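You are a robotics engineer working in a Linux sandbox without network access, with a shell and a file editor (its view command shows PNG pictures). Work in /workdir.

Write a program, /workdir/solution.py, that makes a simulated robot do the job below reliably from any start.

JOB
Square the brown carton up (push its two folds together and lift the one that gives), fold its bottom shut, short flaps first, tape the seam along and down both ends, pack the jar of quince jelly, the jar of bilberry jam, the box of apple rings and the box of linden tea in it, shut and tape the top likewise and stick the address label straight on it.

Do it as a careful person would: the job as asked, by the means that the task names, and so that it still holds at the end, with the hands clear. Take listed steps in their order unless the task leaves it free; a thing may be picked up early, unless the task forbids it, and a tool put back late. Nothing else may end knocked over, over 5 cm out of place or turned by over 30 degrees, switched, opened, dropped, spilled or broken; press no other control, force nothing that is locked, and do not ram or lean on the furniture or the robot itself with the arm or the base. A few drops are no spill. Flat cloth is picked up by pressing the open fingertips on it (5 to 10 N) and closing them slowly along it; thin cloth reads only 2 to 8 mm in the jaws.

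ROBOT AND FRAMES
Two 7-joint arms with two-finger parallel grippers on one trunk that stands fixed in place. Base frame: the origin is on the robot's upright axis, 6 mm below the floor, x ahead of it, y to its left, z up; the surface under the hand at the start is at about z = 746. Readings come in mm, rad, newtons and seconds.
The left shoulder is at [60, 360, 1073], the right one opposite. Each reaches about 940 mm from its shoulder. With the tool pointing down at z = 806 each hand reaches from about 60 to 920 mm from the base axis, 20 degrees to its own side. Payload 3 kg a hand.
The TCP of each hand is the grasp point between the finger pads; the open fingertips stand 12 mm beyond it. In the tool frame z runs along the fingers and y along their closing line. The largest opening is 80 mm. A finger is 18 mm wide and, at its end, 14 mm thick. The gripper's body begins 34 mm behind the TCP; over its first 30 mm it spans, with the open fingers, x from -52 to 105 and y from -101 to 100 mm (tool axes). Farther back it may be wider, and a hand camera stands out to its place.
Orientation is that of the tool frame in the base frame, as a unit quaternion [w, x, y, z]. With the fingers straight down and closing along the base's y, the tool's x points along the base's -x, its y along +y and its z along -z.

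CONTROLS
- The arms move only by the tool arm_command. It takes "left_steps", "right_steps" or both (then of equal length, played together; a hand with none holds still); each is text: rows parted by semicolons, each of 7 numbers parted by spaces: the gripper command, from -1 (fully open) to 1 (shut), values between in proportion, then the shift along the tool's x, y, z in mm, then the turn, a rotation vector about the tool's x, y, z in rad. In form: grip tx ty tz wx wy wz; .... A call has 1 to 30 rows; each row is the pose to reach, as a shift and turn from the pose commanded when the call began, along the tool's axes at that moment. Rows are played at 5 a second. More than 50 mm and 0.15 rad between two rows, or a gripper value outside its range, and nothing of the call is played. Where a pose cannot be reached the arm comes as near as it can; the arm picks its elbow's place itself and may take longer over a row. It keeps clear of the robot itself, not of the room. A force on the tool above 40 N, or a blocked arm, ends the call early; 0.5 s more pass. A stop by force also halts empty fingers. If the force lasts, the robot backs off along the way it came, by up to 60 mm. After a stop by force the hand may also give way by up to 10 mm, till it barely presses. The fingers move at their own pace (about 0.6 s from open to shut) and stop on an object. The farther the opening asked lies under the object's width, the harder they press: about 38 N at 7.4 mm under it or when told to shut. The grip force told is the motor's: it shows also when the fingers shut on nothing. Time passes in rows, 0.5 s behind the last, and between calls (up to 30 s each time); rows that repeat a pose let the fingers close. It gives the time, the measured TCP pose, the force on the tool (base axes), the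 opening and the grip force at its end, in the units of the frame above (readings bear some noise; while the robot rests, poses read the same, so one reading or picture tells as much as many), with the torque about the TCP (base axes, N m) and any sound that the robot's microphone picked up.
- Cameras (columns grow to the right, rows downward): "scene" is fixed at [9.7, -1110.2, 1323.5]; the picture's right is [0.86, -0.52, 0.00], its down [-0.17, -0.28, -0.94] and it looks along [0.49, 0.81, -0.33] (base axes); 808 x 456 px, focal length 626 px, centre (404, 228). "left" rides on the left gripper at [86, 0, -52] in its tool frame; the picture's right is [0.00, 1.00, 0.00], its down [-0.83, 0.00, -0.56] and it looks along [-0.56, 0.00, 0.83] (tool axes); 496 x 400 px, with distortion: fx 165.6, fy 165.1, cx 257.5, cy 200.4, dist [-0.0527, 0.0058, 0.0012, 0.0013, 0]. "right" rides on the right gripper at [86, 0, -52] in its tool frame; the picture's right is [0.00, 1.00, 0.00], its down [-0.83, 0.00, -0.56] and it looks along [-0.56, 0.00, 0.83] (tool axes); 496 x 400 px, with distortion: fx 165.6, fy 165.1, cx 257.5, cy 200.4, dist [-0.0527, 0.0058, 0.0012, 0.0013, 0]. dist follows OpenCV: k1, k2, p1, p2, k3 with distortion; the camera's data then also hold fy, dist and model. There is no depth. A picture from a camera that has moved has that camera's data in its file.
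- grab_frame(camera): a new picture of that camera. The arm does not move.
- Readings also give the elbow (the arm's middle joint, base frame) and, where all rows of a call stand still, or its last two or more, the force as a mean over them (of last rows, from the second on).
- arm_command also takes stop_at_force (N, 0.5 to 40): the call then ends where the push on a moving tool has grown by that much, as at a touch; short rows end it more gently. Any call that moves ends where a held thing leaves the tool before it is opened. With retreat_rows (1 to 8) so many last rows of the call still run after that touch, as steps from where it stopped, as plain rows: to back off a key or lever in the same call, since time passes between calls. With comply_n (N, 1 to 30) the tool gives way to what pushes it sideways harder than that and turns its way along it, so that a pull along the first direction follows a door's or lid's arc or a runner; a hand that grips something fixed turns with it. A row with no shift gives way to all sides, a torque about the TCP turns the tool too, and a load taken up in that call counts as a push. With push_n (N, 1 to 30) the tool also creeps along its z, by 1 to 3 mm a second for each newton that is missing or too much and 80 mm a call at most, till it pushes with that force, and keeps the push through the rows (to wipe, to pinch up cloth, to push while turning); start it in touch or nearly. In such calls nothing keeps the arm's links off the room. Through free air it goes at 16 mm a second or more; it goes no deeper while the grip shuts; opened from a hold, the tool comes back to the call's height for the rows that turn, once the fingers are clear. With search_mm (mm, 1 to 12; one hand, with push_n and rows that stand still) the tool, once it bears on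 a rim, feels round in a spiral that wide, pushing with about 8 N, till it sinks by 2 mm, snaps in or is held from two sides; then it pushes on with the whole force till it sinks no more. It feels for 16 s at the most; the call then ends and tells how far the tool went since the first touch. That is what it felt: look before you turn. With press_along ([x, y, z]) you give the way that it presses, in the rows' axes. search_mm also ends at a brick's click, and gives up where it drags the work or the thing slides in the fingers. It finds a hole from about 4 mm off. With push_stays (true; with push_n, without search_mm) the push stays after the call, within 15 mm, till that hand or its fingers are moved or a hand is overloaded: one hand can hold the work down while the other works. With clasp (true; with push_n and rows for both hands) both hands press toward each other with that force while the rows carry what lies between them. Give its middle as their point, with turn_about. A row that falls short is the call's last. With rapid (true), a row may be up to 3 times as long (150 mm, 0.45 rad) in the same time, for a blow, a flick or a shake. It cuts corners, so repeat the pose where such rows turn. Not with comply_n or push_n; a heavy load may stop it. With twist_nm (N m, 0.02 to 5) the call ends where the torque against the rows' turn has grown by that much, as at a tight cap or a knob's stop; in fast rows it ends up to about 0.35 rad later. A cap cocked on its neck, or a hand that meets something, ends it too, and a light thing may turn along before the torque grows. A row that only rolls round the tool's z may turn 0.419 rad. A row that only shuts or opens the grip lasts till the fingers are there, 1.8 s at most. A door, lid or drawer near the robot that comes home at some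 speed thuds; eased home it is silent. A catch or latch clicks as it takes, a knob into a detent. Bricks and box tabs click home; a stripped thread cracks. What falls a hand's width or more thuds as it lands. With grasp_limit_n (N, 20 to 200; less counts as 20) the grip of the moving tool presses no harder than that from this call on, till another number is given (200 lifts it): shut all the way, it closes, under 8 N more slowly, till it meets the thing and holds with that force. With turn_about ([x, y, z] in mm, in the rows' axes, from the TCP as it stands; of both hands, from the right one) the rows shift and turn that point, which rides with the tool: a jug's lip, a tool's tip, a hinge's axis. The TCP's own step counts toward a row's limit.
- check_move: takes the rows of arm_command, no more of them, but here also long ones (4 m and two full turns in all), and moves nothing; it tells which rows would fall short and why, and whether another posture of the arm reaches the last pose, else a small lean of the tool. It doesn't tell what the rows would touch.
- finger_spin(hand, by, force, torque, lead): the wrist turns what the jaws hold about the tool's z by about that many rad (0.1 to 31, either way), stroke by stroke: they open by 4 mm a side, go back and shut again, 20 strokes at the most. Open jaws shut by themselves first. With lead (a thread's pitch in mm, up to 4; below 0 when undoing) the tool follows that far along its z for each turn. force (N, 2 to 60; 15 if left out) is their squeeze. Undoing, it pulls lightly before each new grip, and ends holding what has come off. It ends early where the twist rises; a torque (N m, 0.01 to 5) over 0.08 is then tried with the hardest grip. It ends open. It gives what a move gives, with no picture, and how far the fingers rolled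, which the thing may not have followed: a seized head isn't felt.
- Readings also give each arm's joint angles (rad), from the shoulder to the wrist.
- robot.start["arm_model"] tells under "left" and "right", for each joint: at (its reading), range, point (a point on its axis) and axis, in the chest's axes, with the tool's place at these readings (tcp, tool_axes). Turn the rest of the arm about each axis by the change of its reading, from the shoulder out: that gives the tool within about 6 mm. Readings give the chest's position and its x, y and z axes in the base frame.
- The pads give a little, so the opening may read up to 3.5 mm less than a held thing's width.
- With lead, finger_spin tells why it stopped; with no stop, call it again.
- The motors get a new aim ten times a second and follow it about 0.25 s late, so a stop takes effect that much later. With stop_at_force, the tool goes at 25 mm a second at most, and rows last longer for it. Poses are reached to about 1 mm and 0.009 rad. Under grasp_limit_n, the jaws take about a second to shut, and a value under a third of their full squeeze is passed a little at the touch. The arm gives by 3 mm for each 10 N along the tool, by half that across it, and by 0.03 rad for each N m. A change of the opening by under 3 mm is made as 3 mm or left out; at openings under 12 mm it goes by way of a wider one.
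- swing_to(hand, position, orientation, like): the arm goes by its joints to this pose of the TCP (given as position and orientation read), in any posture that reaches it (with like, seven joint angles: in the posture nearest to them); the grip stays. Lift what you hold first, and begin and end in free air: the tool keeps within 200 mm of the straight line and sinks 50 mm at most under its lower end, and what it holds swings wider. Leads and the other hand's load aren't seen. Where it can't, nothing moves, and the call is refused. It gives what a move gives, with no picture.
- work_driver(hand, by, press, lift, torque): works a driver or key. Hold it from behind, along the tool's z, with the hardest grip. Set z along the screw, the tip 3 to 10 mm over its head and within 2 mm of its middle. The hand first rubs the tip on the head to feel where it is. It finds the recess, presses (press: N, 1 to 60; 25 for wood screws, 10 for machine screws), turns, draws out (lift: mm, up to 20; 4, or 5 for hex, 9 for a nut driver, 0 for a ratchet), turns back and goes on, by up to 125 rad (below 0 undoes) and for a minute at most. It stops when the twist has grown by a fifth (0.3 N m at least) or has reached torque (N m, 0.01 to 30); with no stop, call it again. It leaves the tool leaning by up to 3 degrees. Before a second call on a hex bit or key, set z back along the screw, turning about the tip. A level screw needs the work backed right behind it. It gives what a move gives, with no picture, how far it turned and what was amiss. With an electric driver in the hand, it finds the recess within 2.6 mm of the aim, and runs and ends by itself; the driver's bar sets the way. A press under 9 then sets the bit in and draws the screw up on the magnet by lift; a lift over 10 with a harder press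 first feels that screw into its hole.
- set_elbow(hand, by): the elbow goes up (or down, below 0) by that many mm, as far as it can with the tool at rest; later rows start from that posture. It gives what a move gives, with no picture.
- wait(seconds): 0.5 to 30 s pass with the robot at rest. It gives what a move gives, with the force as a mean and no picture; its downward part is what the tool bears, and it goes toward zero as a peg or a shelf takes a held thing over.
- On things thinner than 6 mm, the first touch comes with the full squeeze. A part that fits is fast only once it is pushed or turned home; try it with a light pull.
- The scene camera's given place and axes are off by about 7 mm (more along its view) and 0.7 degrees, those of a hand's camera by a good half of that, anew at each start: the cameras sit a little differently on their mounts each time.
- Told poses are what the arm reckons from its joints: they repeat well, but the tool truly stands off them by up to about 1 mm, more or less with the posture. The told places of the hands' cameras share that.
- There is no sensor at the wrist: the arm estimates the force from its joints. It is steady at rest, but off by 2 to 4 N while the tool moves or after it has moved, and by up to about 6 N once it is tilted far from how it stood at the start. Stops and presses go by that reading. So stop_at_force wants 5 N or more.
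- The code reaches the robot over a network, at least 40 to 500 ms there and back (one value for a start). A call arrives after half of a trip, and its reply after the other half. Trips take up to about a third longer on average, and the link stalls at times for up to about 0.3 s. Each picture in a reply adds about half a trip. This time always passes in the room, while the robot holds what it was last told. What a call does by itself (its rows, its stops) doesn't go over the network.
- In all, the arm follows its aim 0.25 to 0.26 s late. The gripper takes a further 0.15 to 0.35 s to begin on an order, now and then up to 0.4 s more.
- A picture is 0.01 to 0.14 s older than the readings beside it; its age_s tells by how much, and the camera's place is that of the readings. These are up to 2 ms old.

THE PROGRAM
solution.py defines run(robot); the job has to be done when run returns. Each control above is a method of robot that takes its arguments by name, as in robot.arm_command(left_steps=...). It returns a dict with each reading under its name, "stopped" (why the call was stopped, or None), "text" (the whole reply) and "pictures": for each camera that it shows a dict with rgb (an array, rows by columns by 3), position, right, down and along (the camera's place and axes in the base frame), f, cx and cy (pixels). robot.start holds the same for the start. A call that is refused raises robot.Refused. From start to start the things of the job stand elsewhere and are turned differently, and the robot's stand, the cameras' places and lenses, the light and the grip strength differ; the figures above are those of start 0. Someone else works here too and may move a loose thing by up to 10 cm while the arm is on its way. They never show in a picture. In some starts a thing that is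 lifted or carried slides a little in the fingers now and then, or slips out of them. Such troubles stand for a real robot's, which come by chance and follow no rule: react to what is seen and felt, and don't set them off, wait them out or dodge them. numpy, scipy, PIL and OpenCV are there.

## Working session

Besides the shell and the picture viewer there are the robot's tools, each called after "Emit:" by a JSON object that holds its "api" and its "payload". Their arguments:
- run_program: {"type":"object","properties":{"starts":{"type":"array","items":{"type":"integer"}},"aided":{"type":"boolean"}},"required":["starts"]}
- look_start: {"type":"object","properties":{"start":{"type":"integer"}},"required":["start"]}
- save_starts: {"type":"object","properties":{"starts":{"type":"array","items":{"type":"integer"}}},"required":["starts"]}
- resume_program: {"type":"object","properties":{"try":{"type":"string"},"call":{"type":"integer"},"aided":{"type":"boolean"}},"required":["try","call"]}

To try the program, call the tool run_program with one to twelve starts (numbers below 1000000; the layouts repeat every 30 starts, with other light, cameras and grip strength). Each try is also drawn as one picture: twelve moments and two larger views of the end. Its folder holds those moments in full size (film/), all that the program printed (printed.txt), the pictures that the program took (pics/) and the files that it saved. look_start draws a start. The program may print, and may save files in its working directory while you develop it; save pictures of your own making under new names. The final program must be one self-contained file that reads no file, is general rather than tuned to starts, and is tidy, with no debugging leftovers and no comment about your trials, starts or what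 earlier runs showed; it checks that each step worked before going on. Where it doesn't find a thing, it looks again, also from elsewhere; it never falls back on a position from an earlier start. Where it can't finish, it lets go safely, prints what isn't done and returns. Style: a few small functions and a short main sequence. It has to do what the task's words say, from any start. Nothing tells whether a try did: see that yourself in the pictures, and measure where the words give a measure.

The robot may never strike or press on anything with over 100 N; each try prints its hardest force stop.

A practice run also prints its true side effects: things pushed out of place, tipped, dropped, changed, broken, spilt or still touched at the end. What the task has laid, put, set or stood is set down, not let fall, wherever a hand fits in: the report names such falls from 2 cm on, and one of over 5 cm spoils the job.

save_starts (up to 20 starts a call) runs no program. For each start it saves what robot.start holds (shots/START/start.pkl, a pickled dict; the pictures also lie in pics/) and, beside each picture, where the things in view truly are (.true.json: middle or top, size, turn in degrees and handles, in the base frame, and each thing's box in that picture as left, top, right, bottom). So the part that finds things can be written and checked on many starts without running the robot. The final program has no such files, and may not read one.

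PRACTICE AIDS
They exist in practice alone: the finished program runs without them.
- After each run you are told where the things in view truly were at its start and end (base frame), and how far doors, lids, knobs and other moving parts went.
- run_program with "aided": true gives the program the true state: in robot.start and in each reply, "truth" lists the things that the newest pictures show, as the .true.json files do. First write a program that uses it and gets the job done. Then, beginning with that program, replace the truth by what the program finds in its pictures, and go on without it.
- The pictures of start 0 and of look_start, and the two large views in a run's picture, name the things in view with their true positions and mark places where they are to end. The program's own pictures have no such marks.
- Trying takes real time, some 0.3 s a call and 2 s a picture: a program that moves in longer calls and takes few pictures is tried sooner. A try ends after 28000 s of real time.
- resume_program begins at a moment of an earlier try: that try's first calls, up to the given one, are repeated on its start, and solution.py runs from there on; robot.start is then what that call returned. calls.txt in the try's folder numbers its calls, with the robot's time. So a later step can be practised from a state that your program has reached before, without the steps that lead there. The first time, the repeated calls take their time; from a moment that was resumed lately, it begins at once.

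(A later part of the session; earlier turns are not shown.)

```bash
cd /workdir && ls && wc -l src/*.py && cat src/a_geo.py src/b_shapes.py
```

```text
__pycache__
b.sh
dev
ed.py
last.sh
lg.sh
mk.sh
pics
runs
shots
show.py
solution.py
src
start0
tmp
x.sh
   86 src/a_geo.py
   61 src/b_shapes.py
  181 src/c_vision.py
  138 src/d_arms.py
  131 src/e_bench.py
   70 src/f_poses.py
  164 src/g_plan.py
  153 src/h_carton.py
    3 src/z_main.py
  987 total
"""Erect a flat carton, tape its bottom, pack it, tape its top and label it.

Lengths are in mm, angles in degrees, and poses are 4 x 4 matrices in the base frame.
"""
import itertools

import cv2
import numpy as np
from numpy.linalg import inv, norm
from scipy.optimize import least_squares
from scipy.spatial import ConvexHull, KDTree
from scipy.spatial.transform import Rotation

# ------------------------------------------------------------------ geometry

X, Y, Z = np.eye(3)
SIDE = {'left': 1, 'right': -1}


def sin(deg):
    return np.sin(np.radians(deg))


def cos(deg):
    return np.cos(np.radians(deg))


def wrap(deg, period=360):
    return (deg + period / 2) % period - period / 2


def shift(x=0.0, y=0.0, z=0.0):
    pose = np.eye(4)
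    pose[:3, 3] = x, y, z
    return pose


def turn(axis, deg):
    pose = np.eye(4)
    pose[:3, :3] = Rotation.from_rotvec(np.radians(deg) * np.asarray(axis)).as_matrix()
    return pose


def level(x, y, z, yaw):
    """An upright frame at a point."""
    return shift(x, y, z) @ turn(Z, yaw)


def above(pose, height):
    return shift(z=height) @ pose


def yaw_of(pose):
    return np.degrees(np.arctan2(pose[1, 0], pose[0, 0]))


def apply(pose, points):
    return np.asarray(points, float) @ pose[:3, :3].T + pose[:3, 3]


def step(start, end):
    """The shift and the rotation vector (rad) from one pose to another, in the axes of the first."""
    change = inv(start) @ end
    return change[:3, 3], Rotation.from_matrix(change[:3, :3]).as_rotvec()


def between(start, end, part):
    move, spin = step(start, end)
    return start @ shift(*move * part) @ turn(spin, np.degrees(part))


def apart(a, b, lever=100):
    """How far two poses differ, with a turn counted at the given lever."""
    move, spin = step(a, b)
    return norm(move) + lever * norm(spin)


def grid(*axes):
    """All combinations of the given coordinates, one point a row."""
    return np.array(list(itertools.product(*axes)), float)


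def disc(x, y, radius, *heights):
    return np.array([(x + radius * cos(a), y + radius * sin(a), z) for z in heights for a in range(0, 360, 15)])


# ------------------------------------------------------------------ what things look like

# log(R/G), log(G/B) and log brightness, relative to the gripper's white shell
COLOURS = {'table': (-.21, -.15, -.45), 'card': (.23, .41, -.45), 'gold': (.18, .85, -.3), 'white': (0, .03, .1),
           'green': (-.2, .42, -.35), 'black': (-.05, -.04, -1.3), 'blue': (-.48, -.44, -.6), 'tape': (.42, .74, -.5)}
BROWN = ('card', 'tape')

HALF_LENGTH, HALF_WIDTH, WALL, FLAP, CARD = 120, 85, 101, 86.5, 4


class Part:
    """A convex piece of a thing, in a frame that stands on the table."""

    def __init__(self, colours, corners):
        self.colours, self.corners = colours, corners
        self.faces = np.unique(ConvexHull(corners).equations.round(3), axis=0)

    def distance(self, points):
        return (points @ self.faces[:, :3].T + self.faces[:, 3]).max(-1)


def block(colours, depth, width, low, high):
    return Part(colours, grid((-depth / 2, depth / 2), (-width / 2, width / 2), (low, high)))


def jar(lid):
    return [Part((), disc(0, 0, 26, 0, 50)), Part((lid,), disc(0, 0, 22, 52, 62))]


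def box(colours, depth, width, height):
    return [block(colours, depth, width, 0, height), block(('white',), .76 * depth, .66 * width, height - 1, height)]


SHAPES = {
    'apple rings': box(('green',), 85, 52, 40),
    'linden tea': box(('gold', 'card'), 75, 48, 36),
    'quince jelly': jar('gold'),
    'bilberry jam': jar('white'),
    'feeder': [Part(('black',), grid((-33, 85), (-60, 60), (0, 72))), block(('white',), 114, 76, 74, 75)],
    'tape gun': [Part(('blue',), grid((-153, -20), (-27.5, -5.5), (14, 44))), Part(BROWN, disc(38, 9.5, 53, 5, 53)),
                 Part(('blue',), disc(38, 9.5, 37, 53, 55)), Part(('black', *BROWN), disc(142.5, -51.5, 11, 4, 54))],
    'leaflet': [Part(('white',), np.vstack([grid((0, 3), (-210, 210), (0,)), grid((182,), (-210, 210), (265,))]))],
}
FLAT = [Part(BROWN, np.vstack([grid((-134, 134), (202,), (0, 8)), grid((-137, 137), (33, -205.5), (0, 13))]))]
TUBE = [block(BROWN, 272, 244, 0, 176)]
ON_FLAPS = [block(BROWN, 176, 244, 0, 272)]
TALL = [block(BROWN, 177, 246, 0, 190)]
SHUT = [block(BROWN, 177, 247, 0, 108)]
LEAFLET_FOOT = [Part(('white',), grid((0, 30), (-210, 210), (0, 1)))]
BOXES, JARS = ('apple rings', 'linden tea'), ('quince jelly', 'bilberry jam')
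GOODS, FIXED = BOXES + JARS, ('feeder', 'tape gun', 'leaflet')


def hand_parts(gap):
    """The corners of the fingers, the body, the camera and the wrist, in the tool's frame."""
    fingers = [np.vstack([grid((-9, 9), (s * gap / 2, s * (gap / 2 + 14)), (12,)),
                          grid((-11, 11), (s * gap / 2, s * (gap / 2 + 26)), (-14, -34))]) for s in (1, -1)]
    return fingers + [grid((-32, 32), (-101, 101), (-34, -100)), grid((-52, -32), (-35, 35), (-40, -100)),
                      grid((66, 105), (-20, 20), (-34, -72)), grid((-50, 50), (-50, 50), (-100, -260))]
```

```bash
cd /workdir && cat src/c_vision.py src/d_arms.py
```

```text
# ------------------------------------------------------------------ pictures

CAMERA = shift(86, 0, -52) @ turn(Y, -34.17) @ turn(Z, 90)


class View:
    """A picture from a hand, with the true place of its camera."""

    def __init__(self, hand, picture, gap, mount):
        self.hand, self.rgb = hand, np.ascontiguousarray(picture['rgb'], np.uint8)
        self.pose = shift(*picture['position'])
        axes = np.column_stack([picture[axis] for axis in ('right', 'down', 'along')])
        self.pose[:3, :3] = Rotation.from_matrix(axes).as_matrix()
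        self.pose = self.pose @ mount
        self.lens = np.array([[picture['f'], 0, picture['cx']], [0, picture.get('fy', picture['f']), picture['cy']],
                              [0, 0, 1]])
        self.dist = np.array(picture.get('dist', np.zeros(5)), float)
        own = np.zeros(self.rgb.shape[:2], np.uint8)
        shell = int(self.pixels(apply(inv(CAMERA), (26, 0, -34)))[1])
        own[shell:] = 1
        for finger in hand_parts(gap)[:2]:
            cv2.fillConvexPoly(own, cv2.convexHull(self.pixels(apply(inv(CAMERA), finger)).astype(np.int32)), 1)
        self.free = 1 - cv2.dilate(own, np.ones((17, 17))).astype(np.float32)
        self.smooth = cv2.GaussianBlur(self.rgb.astype(np.float32), (0, 0), .6) + 2
        red, green, blue = np.log(self.smooth / np.median(self.smooth[-40:, 100:-100], (0, 1))).transpose(2, 0, 1)
        tint = np.dstack([red - green, green - blue, (red + green + blue) / 3])
        self.kind = np.argmin([norm((tint - c) * (1, .7, .15), axis=2) for c in COLOURS.values()], 0)

    def mask(self, colours):
        return np.isin(self.kind, [list(COLOURS).index(c) for c in colours]) * self.free

    def pixels(self, local):
        """Where points given in the camera's frame show; far outside the picture if they don't."""
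        k1, k2, p1, p2, k3 = self.dist
        x, y = (local[..., i] / np.maximum(local[..., 2], 1e-3) for i in (0, 1))
        r2 = x * x + y * y
        gain = 1 + r2 * (k1 + r2 * (k2 + r2 * k3))
        bent = np.stack([x * gain + 2 * p1 * x * y + p2 * (r2 + 2 * x * x),
                         y * gain + 2 * p2 * x * y + p1 * (r2 + 2 * y * y)], -1)
        return np.where(r2[..., None] < 6, bent * self.lens.diagonal()[:2] + self.lens[:2, 2], -99)

    def project(self, points):
        return self.pixels(apply(inv(self.pose), points))

    def features(self):
        """Unit rays to the picture's key points, and their descriptors."""
        grey = cv2.resize(cv2.cvtColor(self.rgb, cv2.COLOR_RGB2GRAY), None, fx=2, fy=2, interpolation=cv2.INTER_CUBIC)
        free = cv2.resize(self.free.astype(np.uint8), grey.shape[::-1])
        keys, words = cv2.SIFT_create(1500, 3, .012, 10, 1.6, True).detectAndCompute(grey, free)
        spots = (np.array([[key.pt] for key in keys]) - .5) / 2
        rays = cv2.undistortPointsIter(spots, self.lens, self.dist, None, None, (3, 50, 1e-9))[:, 0]
        rays = np.column_stack([rays, np.ones(len(rays))])
        return rays / norm(rays, axis=1)[:, None], np.sqrt(words / words.sum(1)[:, None])


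def sample(image, pixels):
    return cv2.remap(image, pixels.astype(np.float32), None, cv2.INTER_LINEAR)


def share(views, colours, points):
    """For a 2-D array of points, the share of the views in which each has one of the colours."""
    hits, seen = 0, 1e-6
    for view in views:
        pixels = view.project(points)
        sight = view.pose[:3, 3] - points
        weight = (300 / norm(sight, axis=-1)) ** 4
        hits = hits + weight * sample(view.mask(colours), pixels)
        seen = seen + weight * sample(view.free, pixels)
    return hits / seen


def matched_rays(views):
    """Pairs of rays to the same spot: both views' numbers and both rays."""
    features = [view.features() for view in views]
    for i, j in itertools.combinations(range(len(views)), 2):
        (rays_i, words_i), (rays_j, words_j) = features[i], features[j]
        other = inv(views[i].pose) @ views[j].pose
        if norm(other[:3, 3]) > 40:
            planes = np.cross(other[:3, 3], rays_i)
            planes /= norm(planes, axis=1)[:, None]
            alike = words_i @ words_j.T * (abs(planes @ other[:3, :3] @ rays_j.T) < .05)
            second, best = np.partition(alike, -2)[:, -2:].T
            mate = alike.argmax(1)
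            sure = (alike.argmax(0)[mate] == np.arange(len(mate))) & (best > .92) & (1 - best < .6 * (1 - second))
            yield from ((i, j, rays_i[k], rays_j[mate[k]]) for k in np.flatnonzero(sure))


def calibrate(views):
    """How each camera sits off its told place: the offsets that make matched rays meet."""
    first, second, rays_a, rays_b = map(np.array, zip(*matched_rays(views)))

    def mounts(offsets):
        return {hand: shift(*o[:3]) @ turn(o[3:], .1) for hand, o in zip(SIDE, offsets.reshape(2, 6))}

    def misses(offsets):
        mount = mounts(offsets)
        poses = np.array([view.pose @ mount[view.hand] for view in views])
        a = np.einsum('nij,nj->ni', poses[first, :3, :3], rays_a)
        b = np.einsum('nij,nj->ni', poses[second, :3, :3], rays_b)
        base = poses[second, :3, 3] - poses[first, :3, 3]
        scale = np.hypot(norm(np.cross(base, a), axis=1), norm(np.cross(base, b), axis=1))
        return np.append(600 * (np.cross(a, b) * base).sum(1) / scale, offsets / 4)

    found = np.zeros(12)
    for scale in (5, 1.5):
        found = least_squares(misses, found, loss='cauchy', f_scale=scale).x
    return mounts(found)


def stencil(parts, index, yaw, cell):
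    """A kernel that answers to a part seen from above: its colour inside, other colours around it."""
    size = int(max(norm(part.corners[:, :2], axis=1).max() for part in parts) / cell) + 6
    inside = np.zeros((2 * size + 1,) * 2, np.uint8)
    for k, part in enumerate(parts[index:]):
        corners = apply(turn(Z, yaw), part.corners)[:, 1::-1] / cell + size
        cv2.fillConvexPoly(inside, cv2.convexHull(corners.round().astype(np.int32)), int(k == 0))
    around = cv2.dilate(inside, np.ones((9, 9))) - cv2.dilate(inside, np.ones((3, 3)))
    return inside / inside.sum() - around / around.sum()


def scan(parts, views, centre, reach, allowed, cell=4):
    """The best rough pose of a shape within reach of a point on the table, and its score (0 to 1)."""
    axes = [np.arange(c - r, c + r, cell) for c, r in zip(centre, reach)]
    floor = np.dstack([*np.meshgrid(*axes, indexing='ij'), np.full([len(axis) for axis in axes], centre[2])])
    layers = {k: share(views, part.colours, floor + Z * part.corners[:, 2].max()).astype(np.float32)
              for k, part in enumerate(parts) if part.colours}
    inside, best = allowed(floor), (-1, None)
    for yaw in range(-180, 180, 4):
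        score = inside * np.mean([cv2.filter2D(layer, -1, stencil(parts, k, yaw, cell), borderType=cv2.BORDER_CONSTANT)
                                  for k, layer in layers.items()], 0)
        if score.max() > best[0]:
            best = score.max(), level(*floor.reshape(-1, 3)[score.argmax()], yaw)
    return best[::-1]


def outline(view, part, pose):
    """Points along a part's outline as the view sees it, their pixels and the outward normals there."""
    local = apply(inv(view.pose) @ pose, part.corners)
    hull = cv2.convexHull((local[:, :2] / np.maximum(local[:, 2:], 1)).astype(np.float32), returnPoints=False)
    ring = part.corners[hull[:, 0]]
    sides = np.roll(ring, -1, 0) - ring
    ends = np.cumsum(norm(sides, axis=1))
    way = np.arange(.5, 80) / 80 * ends[-1]
    side = np.searchsorted(ends, way)
    ahead = sides[side] / norm(sides[side], axis=1)[:, None]
    points = ring[side] + sides[side] - ahead * (ends[side] - way)[:, None]
    pixels = view.project(apply(pose, points))
    normals = (view.project(apply(pose, points + ahead)) - pixels)[:, ::-1] * (1, -1)
    shown = (sample(view.free, pixels[None])[0] > .99) & (local[:, 2].min() > 1)
    return points[shown], pixels[shown], normals[shown] / norm(normals[shown], axis=1)[:, None]


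def edges(view, part, pose, reach):
    """For each outline point: its pixels per unit of x, y, z and yaw, and how far out the part's edge really lies."""
    points, pixels, normals = outline(view, part, pose)
    if not len(points):
        return np.zeros((0, 5))
    offsets = np.arange(-reach - 2.5, reach + 2.6, .25)
    line = pixels[:, None] + offsets[:, None] * normals[:, None]
    rgb, within, free = (sample(image, line) for image in (view.smooth, view.mask(part.colours), view.free))
    strength = norm(rgb[:, 13:-7] - rgb[:, 7:-13], axis=2) * within[:, :-20] * (free - within)[:, 20:]
    strength *= 1 - .4 * (offsets[10:-10] / reach) ** 2
    miss = np.where(strength.max(1) > 5, offsets[10:-10][strength.argmax(1)], np.nan)
    rates = [((view.project(apply(pose @ level(*unit), points)) - pixels) * normals).sum(1) for unit in np.eye(4)]
    return np.column_stack([*rates, miss])


def fit(parts, views, pose, free_height=False):
    """Lay a shape's outline on the edges in the views. Gives the pose and the share of the outline that fits."""
    held = np.diag([.02, .02, .02 if free_height else 1e6, .02])
    for reach in (12, 8, 5, 5):
        found = np.vstack([edges(view, part, pose, reach) for view in views for part in parts if part.colours])
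        rates, miss = np.hsplit(found[np.isfinite(found[:, 4])], [4])
        change = np.zeros((4, 1))
        for slack in np.geomspace(reach / 2, .7, 12):
            weights = 1 / (1 + ((miss - rates @ change) / slack) ** 2) ** 2
            change = np.linalg.solve(rates.T @ (weights * rates) + held, rates.T @ (weights * miss))
        pose = pose @ level(*change[:, 0])
    return pose, np.sum(abs(miss - rates @ change) < 1.5) / max(len(found), 30)


# ------------------------------------------------------------------ the arms

DOWN = turn(Y, 180)
HOME_JOINTS = [0.1, 0, 0, 2.3, 0, 1.0, 0.1]


class Failed(Exception):
    """A step did not work."""


class Slipped(Failed):
    """What was held has left the fingers."""


def aim(hand, lean=0, twist=0, pitch=0):
    """Fingers down, then: pitch lifts the camera, twist swings it outward, lean lays the wrist outward."""
    return turn(X, -SIDE[hand] * lean) @ turn(Z, -SIDE[hand] * twist) @ turn(Y, pitch) @ DOWN


def tips(point, orientation, x=0, y=0):
    """The tool pose that puts a spot of the fingertips' plane on a point."""
    return shift(*point) @ orientation @ shift(-x, -y, -12)


def both(pose_of, *args, frame=np.eye(4)):
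    return {hand: frame @ pose_of(hand, *args) for hand in SIDE}


def moved(change, poses):
    return {hand: change @ pose for hand, pose in poses.items()}


def twist_of(hand, pose):
    """A pose's twist, within the turn that the wrist can make."""
    _, _, z, w = Rotation.from_matrix((pose @ DOWN)[:3, :3]).as_quat()
    return wrap(-SIDE[hand] * 2 * np.degrees(np.arctan2(z, w)) - 45) + 45


def strain(hand, pose):
    """Zero where a hand that points down is at ease; it grows toward the ends of the reach and of the wrist."""
    x, y = pose[0, 3] - 60, SIDE[hand] * pose[1, 3] - 360
    wrist = twist_of(hand, pose) + np.degrees(np.arctan2(y, x)) - 45
    return max(0, abs(wrist) - 135) + max(0, abs(np.hypot(x, y) - 530) - 200)


def eased(hand, pose):
    """A hand that points down close to its shoulder is tilted about the TCP, so that the elbow need not fold fully."""
    for _ in range(3 if pose[2, 2] < -.8 else 0):
        x, y, z = apply(pose, (0, 0, -207)) - (60, SIDE[hand] * 360, 1073)
        cramped = max(0, 228 - np.hypot(np.hypot(x, y) - 88, z))
        pose = pose @ turn(np.array([-y, x, 0]) / np.hypot(x, y) @ pose[:3, :3], cramped / 3.6)
    return pose


class Arms:
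    """Moves both hands through poses in the base frame."""

    def __init__(self, robot):
        self.robot, self.reply, self.heard = robot, robot.start, ''
        self.aimed = both(self.pose)
        self.opening = dict.fromkeys(SIDE, 80)

    def pose(self, hand):
        pose = shift(*self.reply[hand + '_position'])
        pose[:3, :3] = Rotation.from_quat(np.roll(self.reply[hand + '_orientation'], -1)).as_matrix()
        return pose

    def gap(self, hand):
        return self.reply[hand + '_finger_gap']

    def call(self, control, **arguments):
        try:
            self.reply = getattr(self.robot, control)(**arguments)
        except self.robot.Refused as refusal:
            raise Failed(str(refusal))
        text, stopped = self.reply['text'], self.reply['stopped']
        self.heard += ' '.join(line for line in text.splitlines() if 'heard' in line)
        if stopped or 'out of reach' in text:
            self.aimed = both(self.pose)
            raise (Slipped if 'left the tool' in str(stopped) else Failed)(stopped or 'a pose was out of reach')

    def row(self, hand, pose):
        numbers = [1 - self.opening[hand] / 40, *np.concatenate(step(self.aimed[hand], pose))]
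        return ' '.join(f'{number:.5f}' for number in numbers)

    def move(self, *waypoints, speed=220, spin=40, **options):
        """Go through waypoints, each a dict of poses by hand, at speed (mm/s) and spin (deg/s) at the most."""
        rows = [{hand: self.aimed[hand] for waypoint in waypoints for hand in waypoint}]
        for waypoint in waypoints:
            start, end = rows[-1], {**rows[-1], **waypoint}
            steps = [step(start[hand], end[hand]) for hand in start]
            count = int(5 * max(max(norm(way) / speed, np.degrees(norm(angle)) / spin) for way, angle in steps)) + 1
            rows += [{hand: eased(hand, between(start[hand], end[hand], (i + 1) / count)) for hand in start}
                     for i in range(count)]
        rows.append(rows[-1])
        for first in range(1, len(rows), 30):
            batch = rows[first:first + 30]
            steps = {hand + '_steps': '; '.join(self.row(hand, row[hand]) for row in batch) for hand in batch[0]}
            self.call('arm_command', **steps, **options)
            self.aimed.update(batch[-1])

    def lead(self, hand, *poses, **options):
        self.move(*({hand: pose} for pose in poses), **options)

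    def grip(self, hands, gap, limit=200):
        self.opening.update(dict.fromkeys(hands, gap))
        self.move(*[{hand: self.aimed[hand] for hand in hands}] * 3, grasp_limit_n=limit)

    def swing(self, hand, pose):
        orientation = np.roll(Rotation.from_matrix(pose[:3, :3]).as_quat(), 1)
        self.call('swing_to', hand=hand, position=pose[:3, 3].tolist(), orientation=orientation.tolist(),
                  like=HOME_JOINTS)
        self.aimed[hand] = pose

    def travel(self, goals, height):
        """Rise to a height, cross over with the wrists turning the way that they can, and come down to the goals."""
        def high(poses):
            return {hand: above(poses[hand], max(0, height - poses[hand][2, 3])) for hand in goals}
        start, end, middle = high(self.aimed), high(goals), {}
        for hand in goals:
            middle[hand] = between(start[hand], end[hand], .5)
            twists = twist_of(hand, start[hand]), twist_of(hand, end[hand])
            if np.ptp(twists) > 140:
                middle[hand] = shift(*middle[hand][:3, 3]) @ aim(hand, twist=np.mean(twists))
        self.move(start, middle, end, goals)

    def bear(self, hands, direction, depth, point=(0, 0, 12), slack=12):
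        """Creep along a direction till each hand is held back by depth: a light, springy press."""
        gone = 0
        while gone < depth + slack:
            missing = {hand: depth - apply(self.aimed[hand] - self.pose(hand), point) @ direction for hand in hands}
            if max(map(abs, missing.values())) < .8:
                return {hand: self.aimed[hand] for hand in hands}
            self.move({hand: shift(*direction * missing[hand]) @ self.aimed[hand] for hand in hands}, speed=15)
            gone += max(map(abs, missing.values()))
        raise Failed('there was nothing to press on')
```

```bash
cd /workdir && cat src/e_bench.py src/f_poses.py
```

```text
# ------------------------------------------------------------------ the table and what stands on it

# Places of the left hand's camera (x, y, z), with the hand's twist and pitch; the right hand mirrors them.
SURVEY = [(500, 190, 1150, 0, -9), (420, 200, 1150, 0, -48), (500, 450, 1150, 0, -19),
          (560, 420, 1150, 90, -24), (640, 330, 1150, 170, -19), (600, 230, 1150, 90, 0)]


class Bench:
    """What is known of the table and the things on it."""

    def __init__(self, robot):
        self.arms = Arms(robot)
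        self.mounts = dict.fromkeys(SIDE, np.eye(4))
        self.shapes = {**SHAPES, 'carton': FLAT}
        self.at, self.hand_for, self.spots = {}, {}, {}
        self.top = self.table = self.gun_rest = None

    def look(self, hands=SIDE):
        return [View(hand, self.arms.robot.grab_frame(camera=hand)['pictures'][hand], self.arms.gap(hand),
                     self.mounts[hand]) for hand in hands]

    def look_around(self):
        views = []
        for x, y, z, twist, pitch in SURVEY:
            self.arms.move({hand: shift(x, side * y, z) @ aim(hand, 0, twist, pitch) @ shift(*-CAMERA[:3, 3])
                            for hand, side in SIDE.items()})
            views += self.look()
        return views

    def travel(self, goals, height=330):
        self.arms.travel(goals, self.top + height)

    def home(self, hands=SIDE):
        """Take the hands up and aside, into an easy posture."""
        goals = {hand: shift(470, SIDE[hand] * 290, self.top + 330) @ DOWN for hand in hands}
        self.travel(goals)
        for hand in hands:
            self.arms.swing(hand, goals[hand])

    def inset(self, points):
        """How far points lie inside the table's edge."""
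        return -self.table.distance(points * (1, 1, 0))

    def room(self, points, names):
        """The distance of each point from the nearest of the named things."""
        return np.min([part.distance(apply(inv(self.at[name]), points))
                       for name in names for part in self.shapes[name]], 0)

    def search(self, name, views, near=None, free_height=False):
        """Find a thing near a pose, or anywhere on the table. Gives its pose and how well it fits."""
        centre, reach = ((650, 0), (520, 820)) if near is None else (near[:2, 3], (360, 360))
        rough = LEAFLET_FOOT if name == 'leaflet' else self.shapes[name]
        pose, _ = scan(rough, views, (*centre, self.top), reach, lambda points: self.inset(points) > 0)
        facing = 0 if near is None else yaw_of(near)
        if name not in ('tape gun', 'feeder'):
            pose = level(*pose[:3, 3], facing + wrap(yaw_of(pose) - facing, 180))
        return fit(self.shapes[name], views, pose, free_height)

    def in_place(self, name, views):
        """Whether the views show a thing about where it was; if so, its pose is brought up to date."""
        pose, quality = fit(self.shapes[name], views, self.at[name])
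        if quality < .45 or apart(pose, self.at[name], 0) > 15:
            return False
        self.at[name] = pose
        return True

    def locate(self, name):
        """Find a thing with the hands out of the way, looking from more places if need be."""
        views = []
        for look in (self.look, self.look_around):
            self.home()
            views += look()
            pose, quality = max(fit(self.shapes[name], views, self.at[name]), self.search(name, views, self.at[name]),
                                key=lambda found: found[1])
            if quality > .45:
                self.at[name] = pose
                return pose
        raise Failed(f'the {name} is not to be seen')

    def approach(self, name, hover, height=330):
        """Bring hands to hover(), a dict of poses, and follow the thing if it has been moved meanwhile."""
        for _ in range(3):
            self.travel(hover(), height)
            if self.in_place(name, self.look()):
                return self.at[name]
            self.locate(name)
        raise Failed(f'the {name} is not where it seems to be')


def find_table(bench, views):
    """The table's rough height is where the views agree on its colour."""
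    plane = grid(range(100, 1300, 8), range(-900, 900, 8), (0,)).reshape(150, -1, 3)
    shares = {z: share(views, ('table',), plane + Z * z) for z in range(690, 800, 6)}
    bench.top = min(shares, key=lambda z: np.sum(shares[z] * (1 - shares[z])))
    patches = cv2.connectedComponents(np.uint8(shares[bench.top] > .7))[1]
    large = (np.bincount(patches.ravel()) > 800)[patches] & (patches > 0)
    corners = cv2.boxPoints(cv2.minAreaRect(plane[large][:, :2].astype(np.float32)))
    bench.table = Part((), np.array([(x, y, z) for x, y in corners for z in (-1e3, 1e3)]))


def slots_on_left(flat, views):
    """Whether the dark slots between the flaps lie left of the flat carton's middle."""
    def brightness(side):
        lines = grid([*range(-120, -60, 5), *range(65, 125, 5)], side * np.arange(22, 46), (12,)).reshape(24, 24, 3)
        pixels = [view.project(apply(flat, lines)) for view in views]
        across = sum(sample(view.smooth[..., 0], spots).mean(0) for view, spots in zip(views, pixels)
                     if sample(view.free, spots).min() > .99)
        return np.min(across) / (np.max(across) + 1)
    return brightness(1) < brightness(-1)


def survey(bench):
    """Calibrate the hands' cameras, and find the table and everything on it."""
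    bench.mounts = dict.fromkeys(SIDE, np.eye(4))
    views = bench.look() + bench.look_around()
    bench.mounts = calibrate(views)
    for view in views:
        view.pose = view.pose @ bench.mounts[view.hand]
    find_table(bench, views)
    rough = {name: bench.search(name, views, free_height=True)[0] for name in bench.shapes}
    bench.top = np.median([rough[name][2, 3] for name in (*GOODS, 'feeder', 'tape gun')]) - .5
    for name, pose in rough.items():
        bench.at[name], quality = fit(bench.shapes[name], views, above(pose, bench.top - pose[2, 3]))
        if quality < .35:
            raise Failed(f'the {name} is not to be seen')
    if not slots_on_left(bench.at['carton'], views):
        bench.at['carton'] = bench.at['carton'] @ turn(Z, 180)
    for pair in (BOXES, JARS):
        bench.hand_for.update(zip(sorted(pair, key=lambda name: -bench.at[name][1, 3]), SIDE))


# ------------------------------------------------------------------ hand poses at the carton
# The carton's frame stands on the table under its middle, with y along its length.

FLAT_TO_TUBE = shift(y=HALF_WIDTH)
GUN_GRIP = shift(-46, -17, 31) @ DOWN
ROLLER = apply(inv(GUN_GRIP), (142.5, -51.5, 29))


def fold_stop(lean):
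    """The left fingertips on the table against the fold that stays, leaning away from the wall as it rises."""
    return tips((0, HALF_LENGTH + lean / 8, 2.5 + 18 * sin(lean) + max(0, lean - 26) / 2), aim('left', lean, 90), -9)


def cradle(angle):
    """The open right hand at the fold that gives: one finger pushes and lifts it, the other comes to lie on top."""
    radius, lean = np.interp(angle, (20, 85), (166, 130)), np.interp(angle, (20, 75), (16, 45))
    point = 0, -HALF_LENGTH - radius * cos(angle) - CARD * sin(angle), radius * sin(angle) + CARD * (1 - cos(angle))
    return tips(point, aim('right', lean), y=-32.5)


def flap_tuck(angle):
    """The left fingertips on the lying carton's left bottom flap."""
    point = -46.5 - 55 * cos(angle) - CARD * sin(angle), HALF_LENGTH - 55 * sin(angle) + CARD * cos(angle), 103
    return tips(point, turn(Z, angle / 2) @ aim('left', 80, -90))


def clasp(hand, height, roll, off=0):
    """Open fingertips on an end wall, rolled about the carton's length, with the wrist raised."""
    tilt = 14 * cos(roll)
    point = 0, SIDE[hand] * (HALF_LENGTH + off + 7 * abs(sin(tilt))), 0
    return shift(z=height) @ turn(Y, roll) @ tips(point, aim(hand, 90 - tilt, -90))


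def on_flap(hinge, angle, radius):
    """Distance from the carton's middle and height over the hinge of a spot on a flap's outer face."""
    return hinge - radius * sin(angle) + CARD * cos(angle), radius * cos(angle) + CARD * sin(angle)


def edge_press(end, angle, depth):
    """The shut left fingers on the free edge of a short flap."""
    along, height = on_flap(HALF_LENGTH - 2 * cos(angle), angle, FLAP - 2 * sin(angle))
    return tips((5, end * along, height - CARD - depth), aim('left', pitch=22), -9)


def short_press(hand, angle):
    """The open left hand from above, or the right one from the side, on its short flap."""
    if hand == 'left':
        along, height = on_flap(HALF_LENGTH, angle, 78)
        return tips((5, along, height - CARD), aim(hand, pitch=22), -9, 42)
    along, height = on_flap(HALF_LENGTH - 5, min(angle + 5, 88), 30)
    return tips((-87, -along, height - CARD), aim(hand, 80, -90), -9)


def long_pinch(hand, angle, off=0):
    """A hand from the side round the end of a long flap: the right has the near one, the left the far one."""
    pose = shift(-HALF_WIDTH) @ turn(Y, angle) @ shift(-2, -110 - off, 72) @ aim('right', 80, -90)
    return turn(Z, 90 + 90 * SIDE[hand]) @ pose


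def long_press(hand, angle, rise=0):
    """Shut fingers from above on the same long flap."""
    across, height = on_flap(HALF_WIDTH, angle, 68)
    return turn(Z, 90 + 90 * SIDE[hand]) @ tips((-across, -85, height + rise), aim('right', 15, 90), 9, -12)


def gun_at(along, height, pitch):
    """The right hand with the gun's roller over the seam (along x), the gun's nose pitched down."""
    return shift(along, 0, height) @ turn(Y, pitch) @ turn(X, 90) @ DOWN @ shift(*-ROLLER)
```

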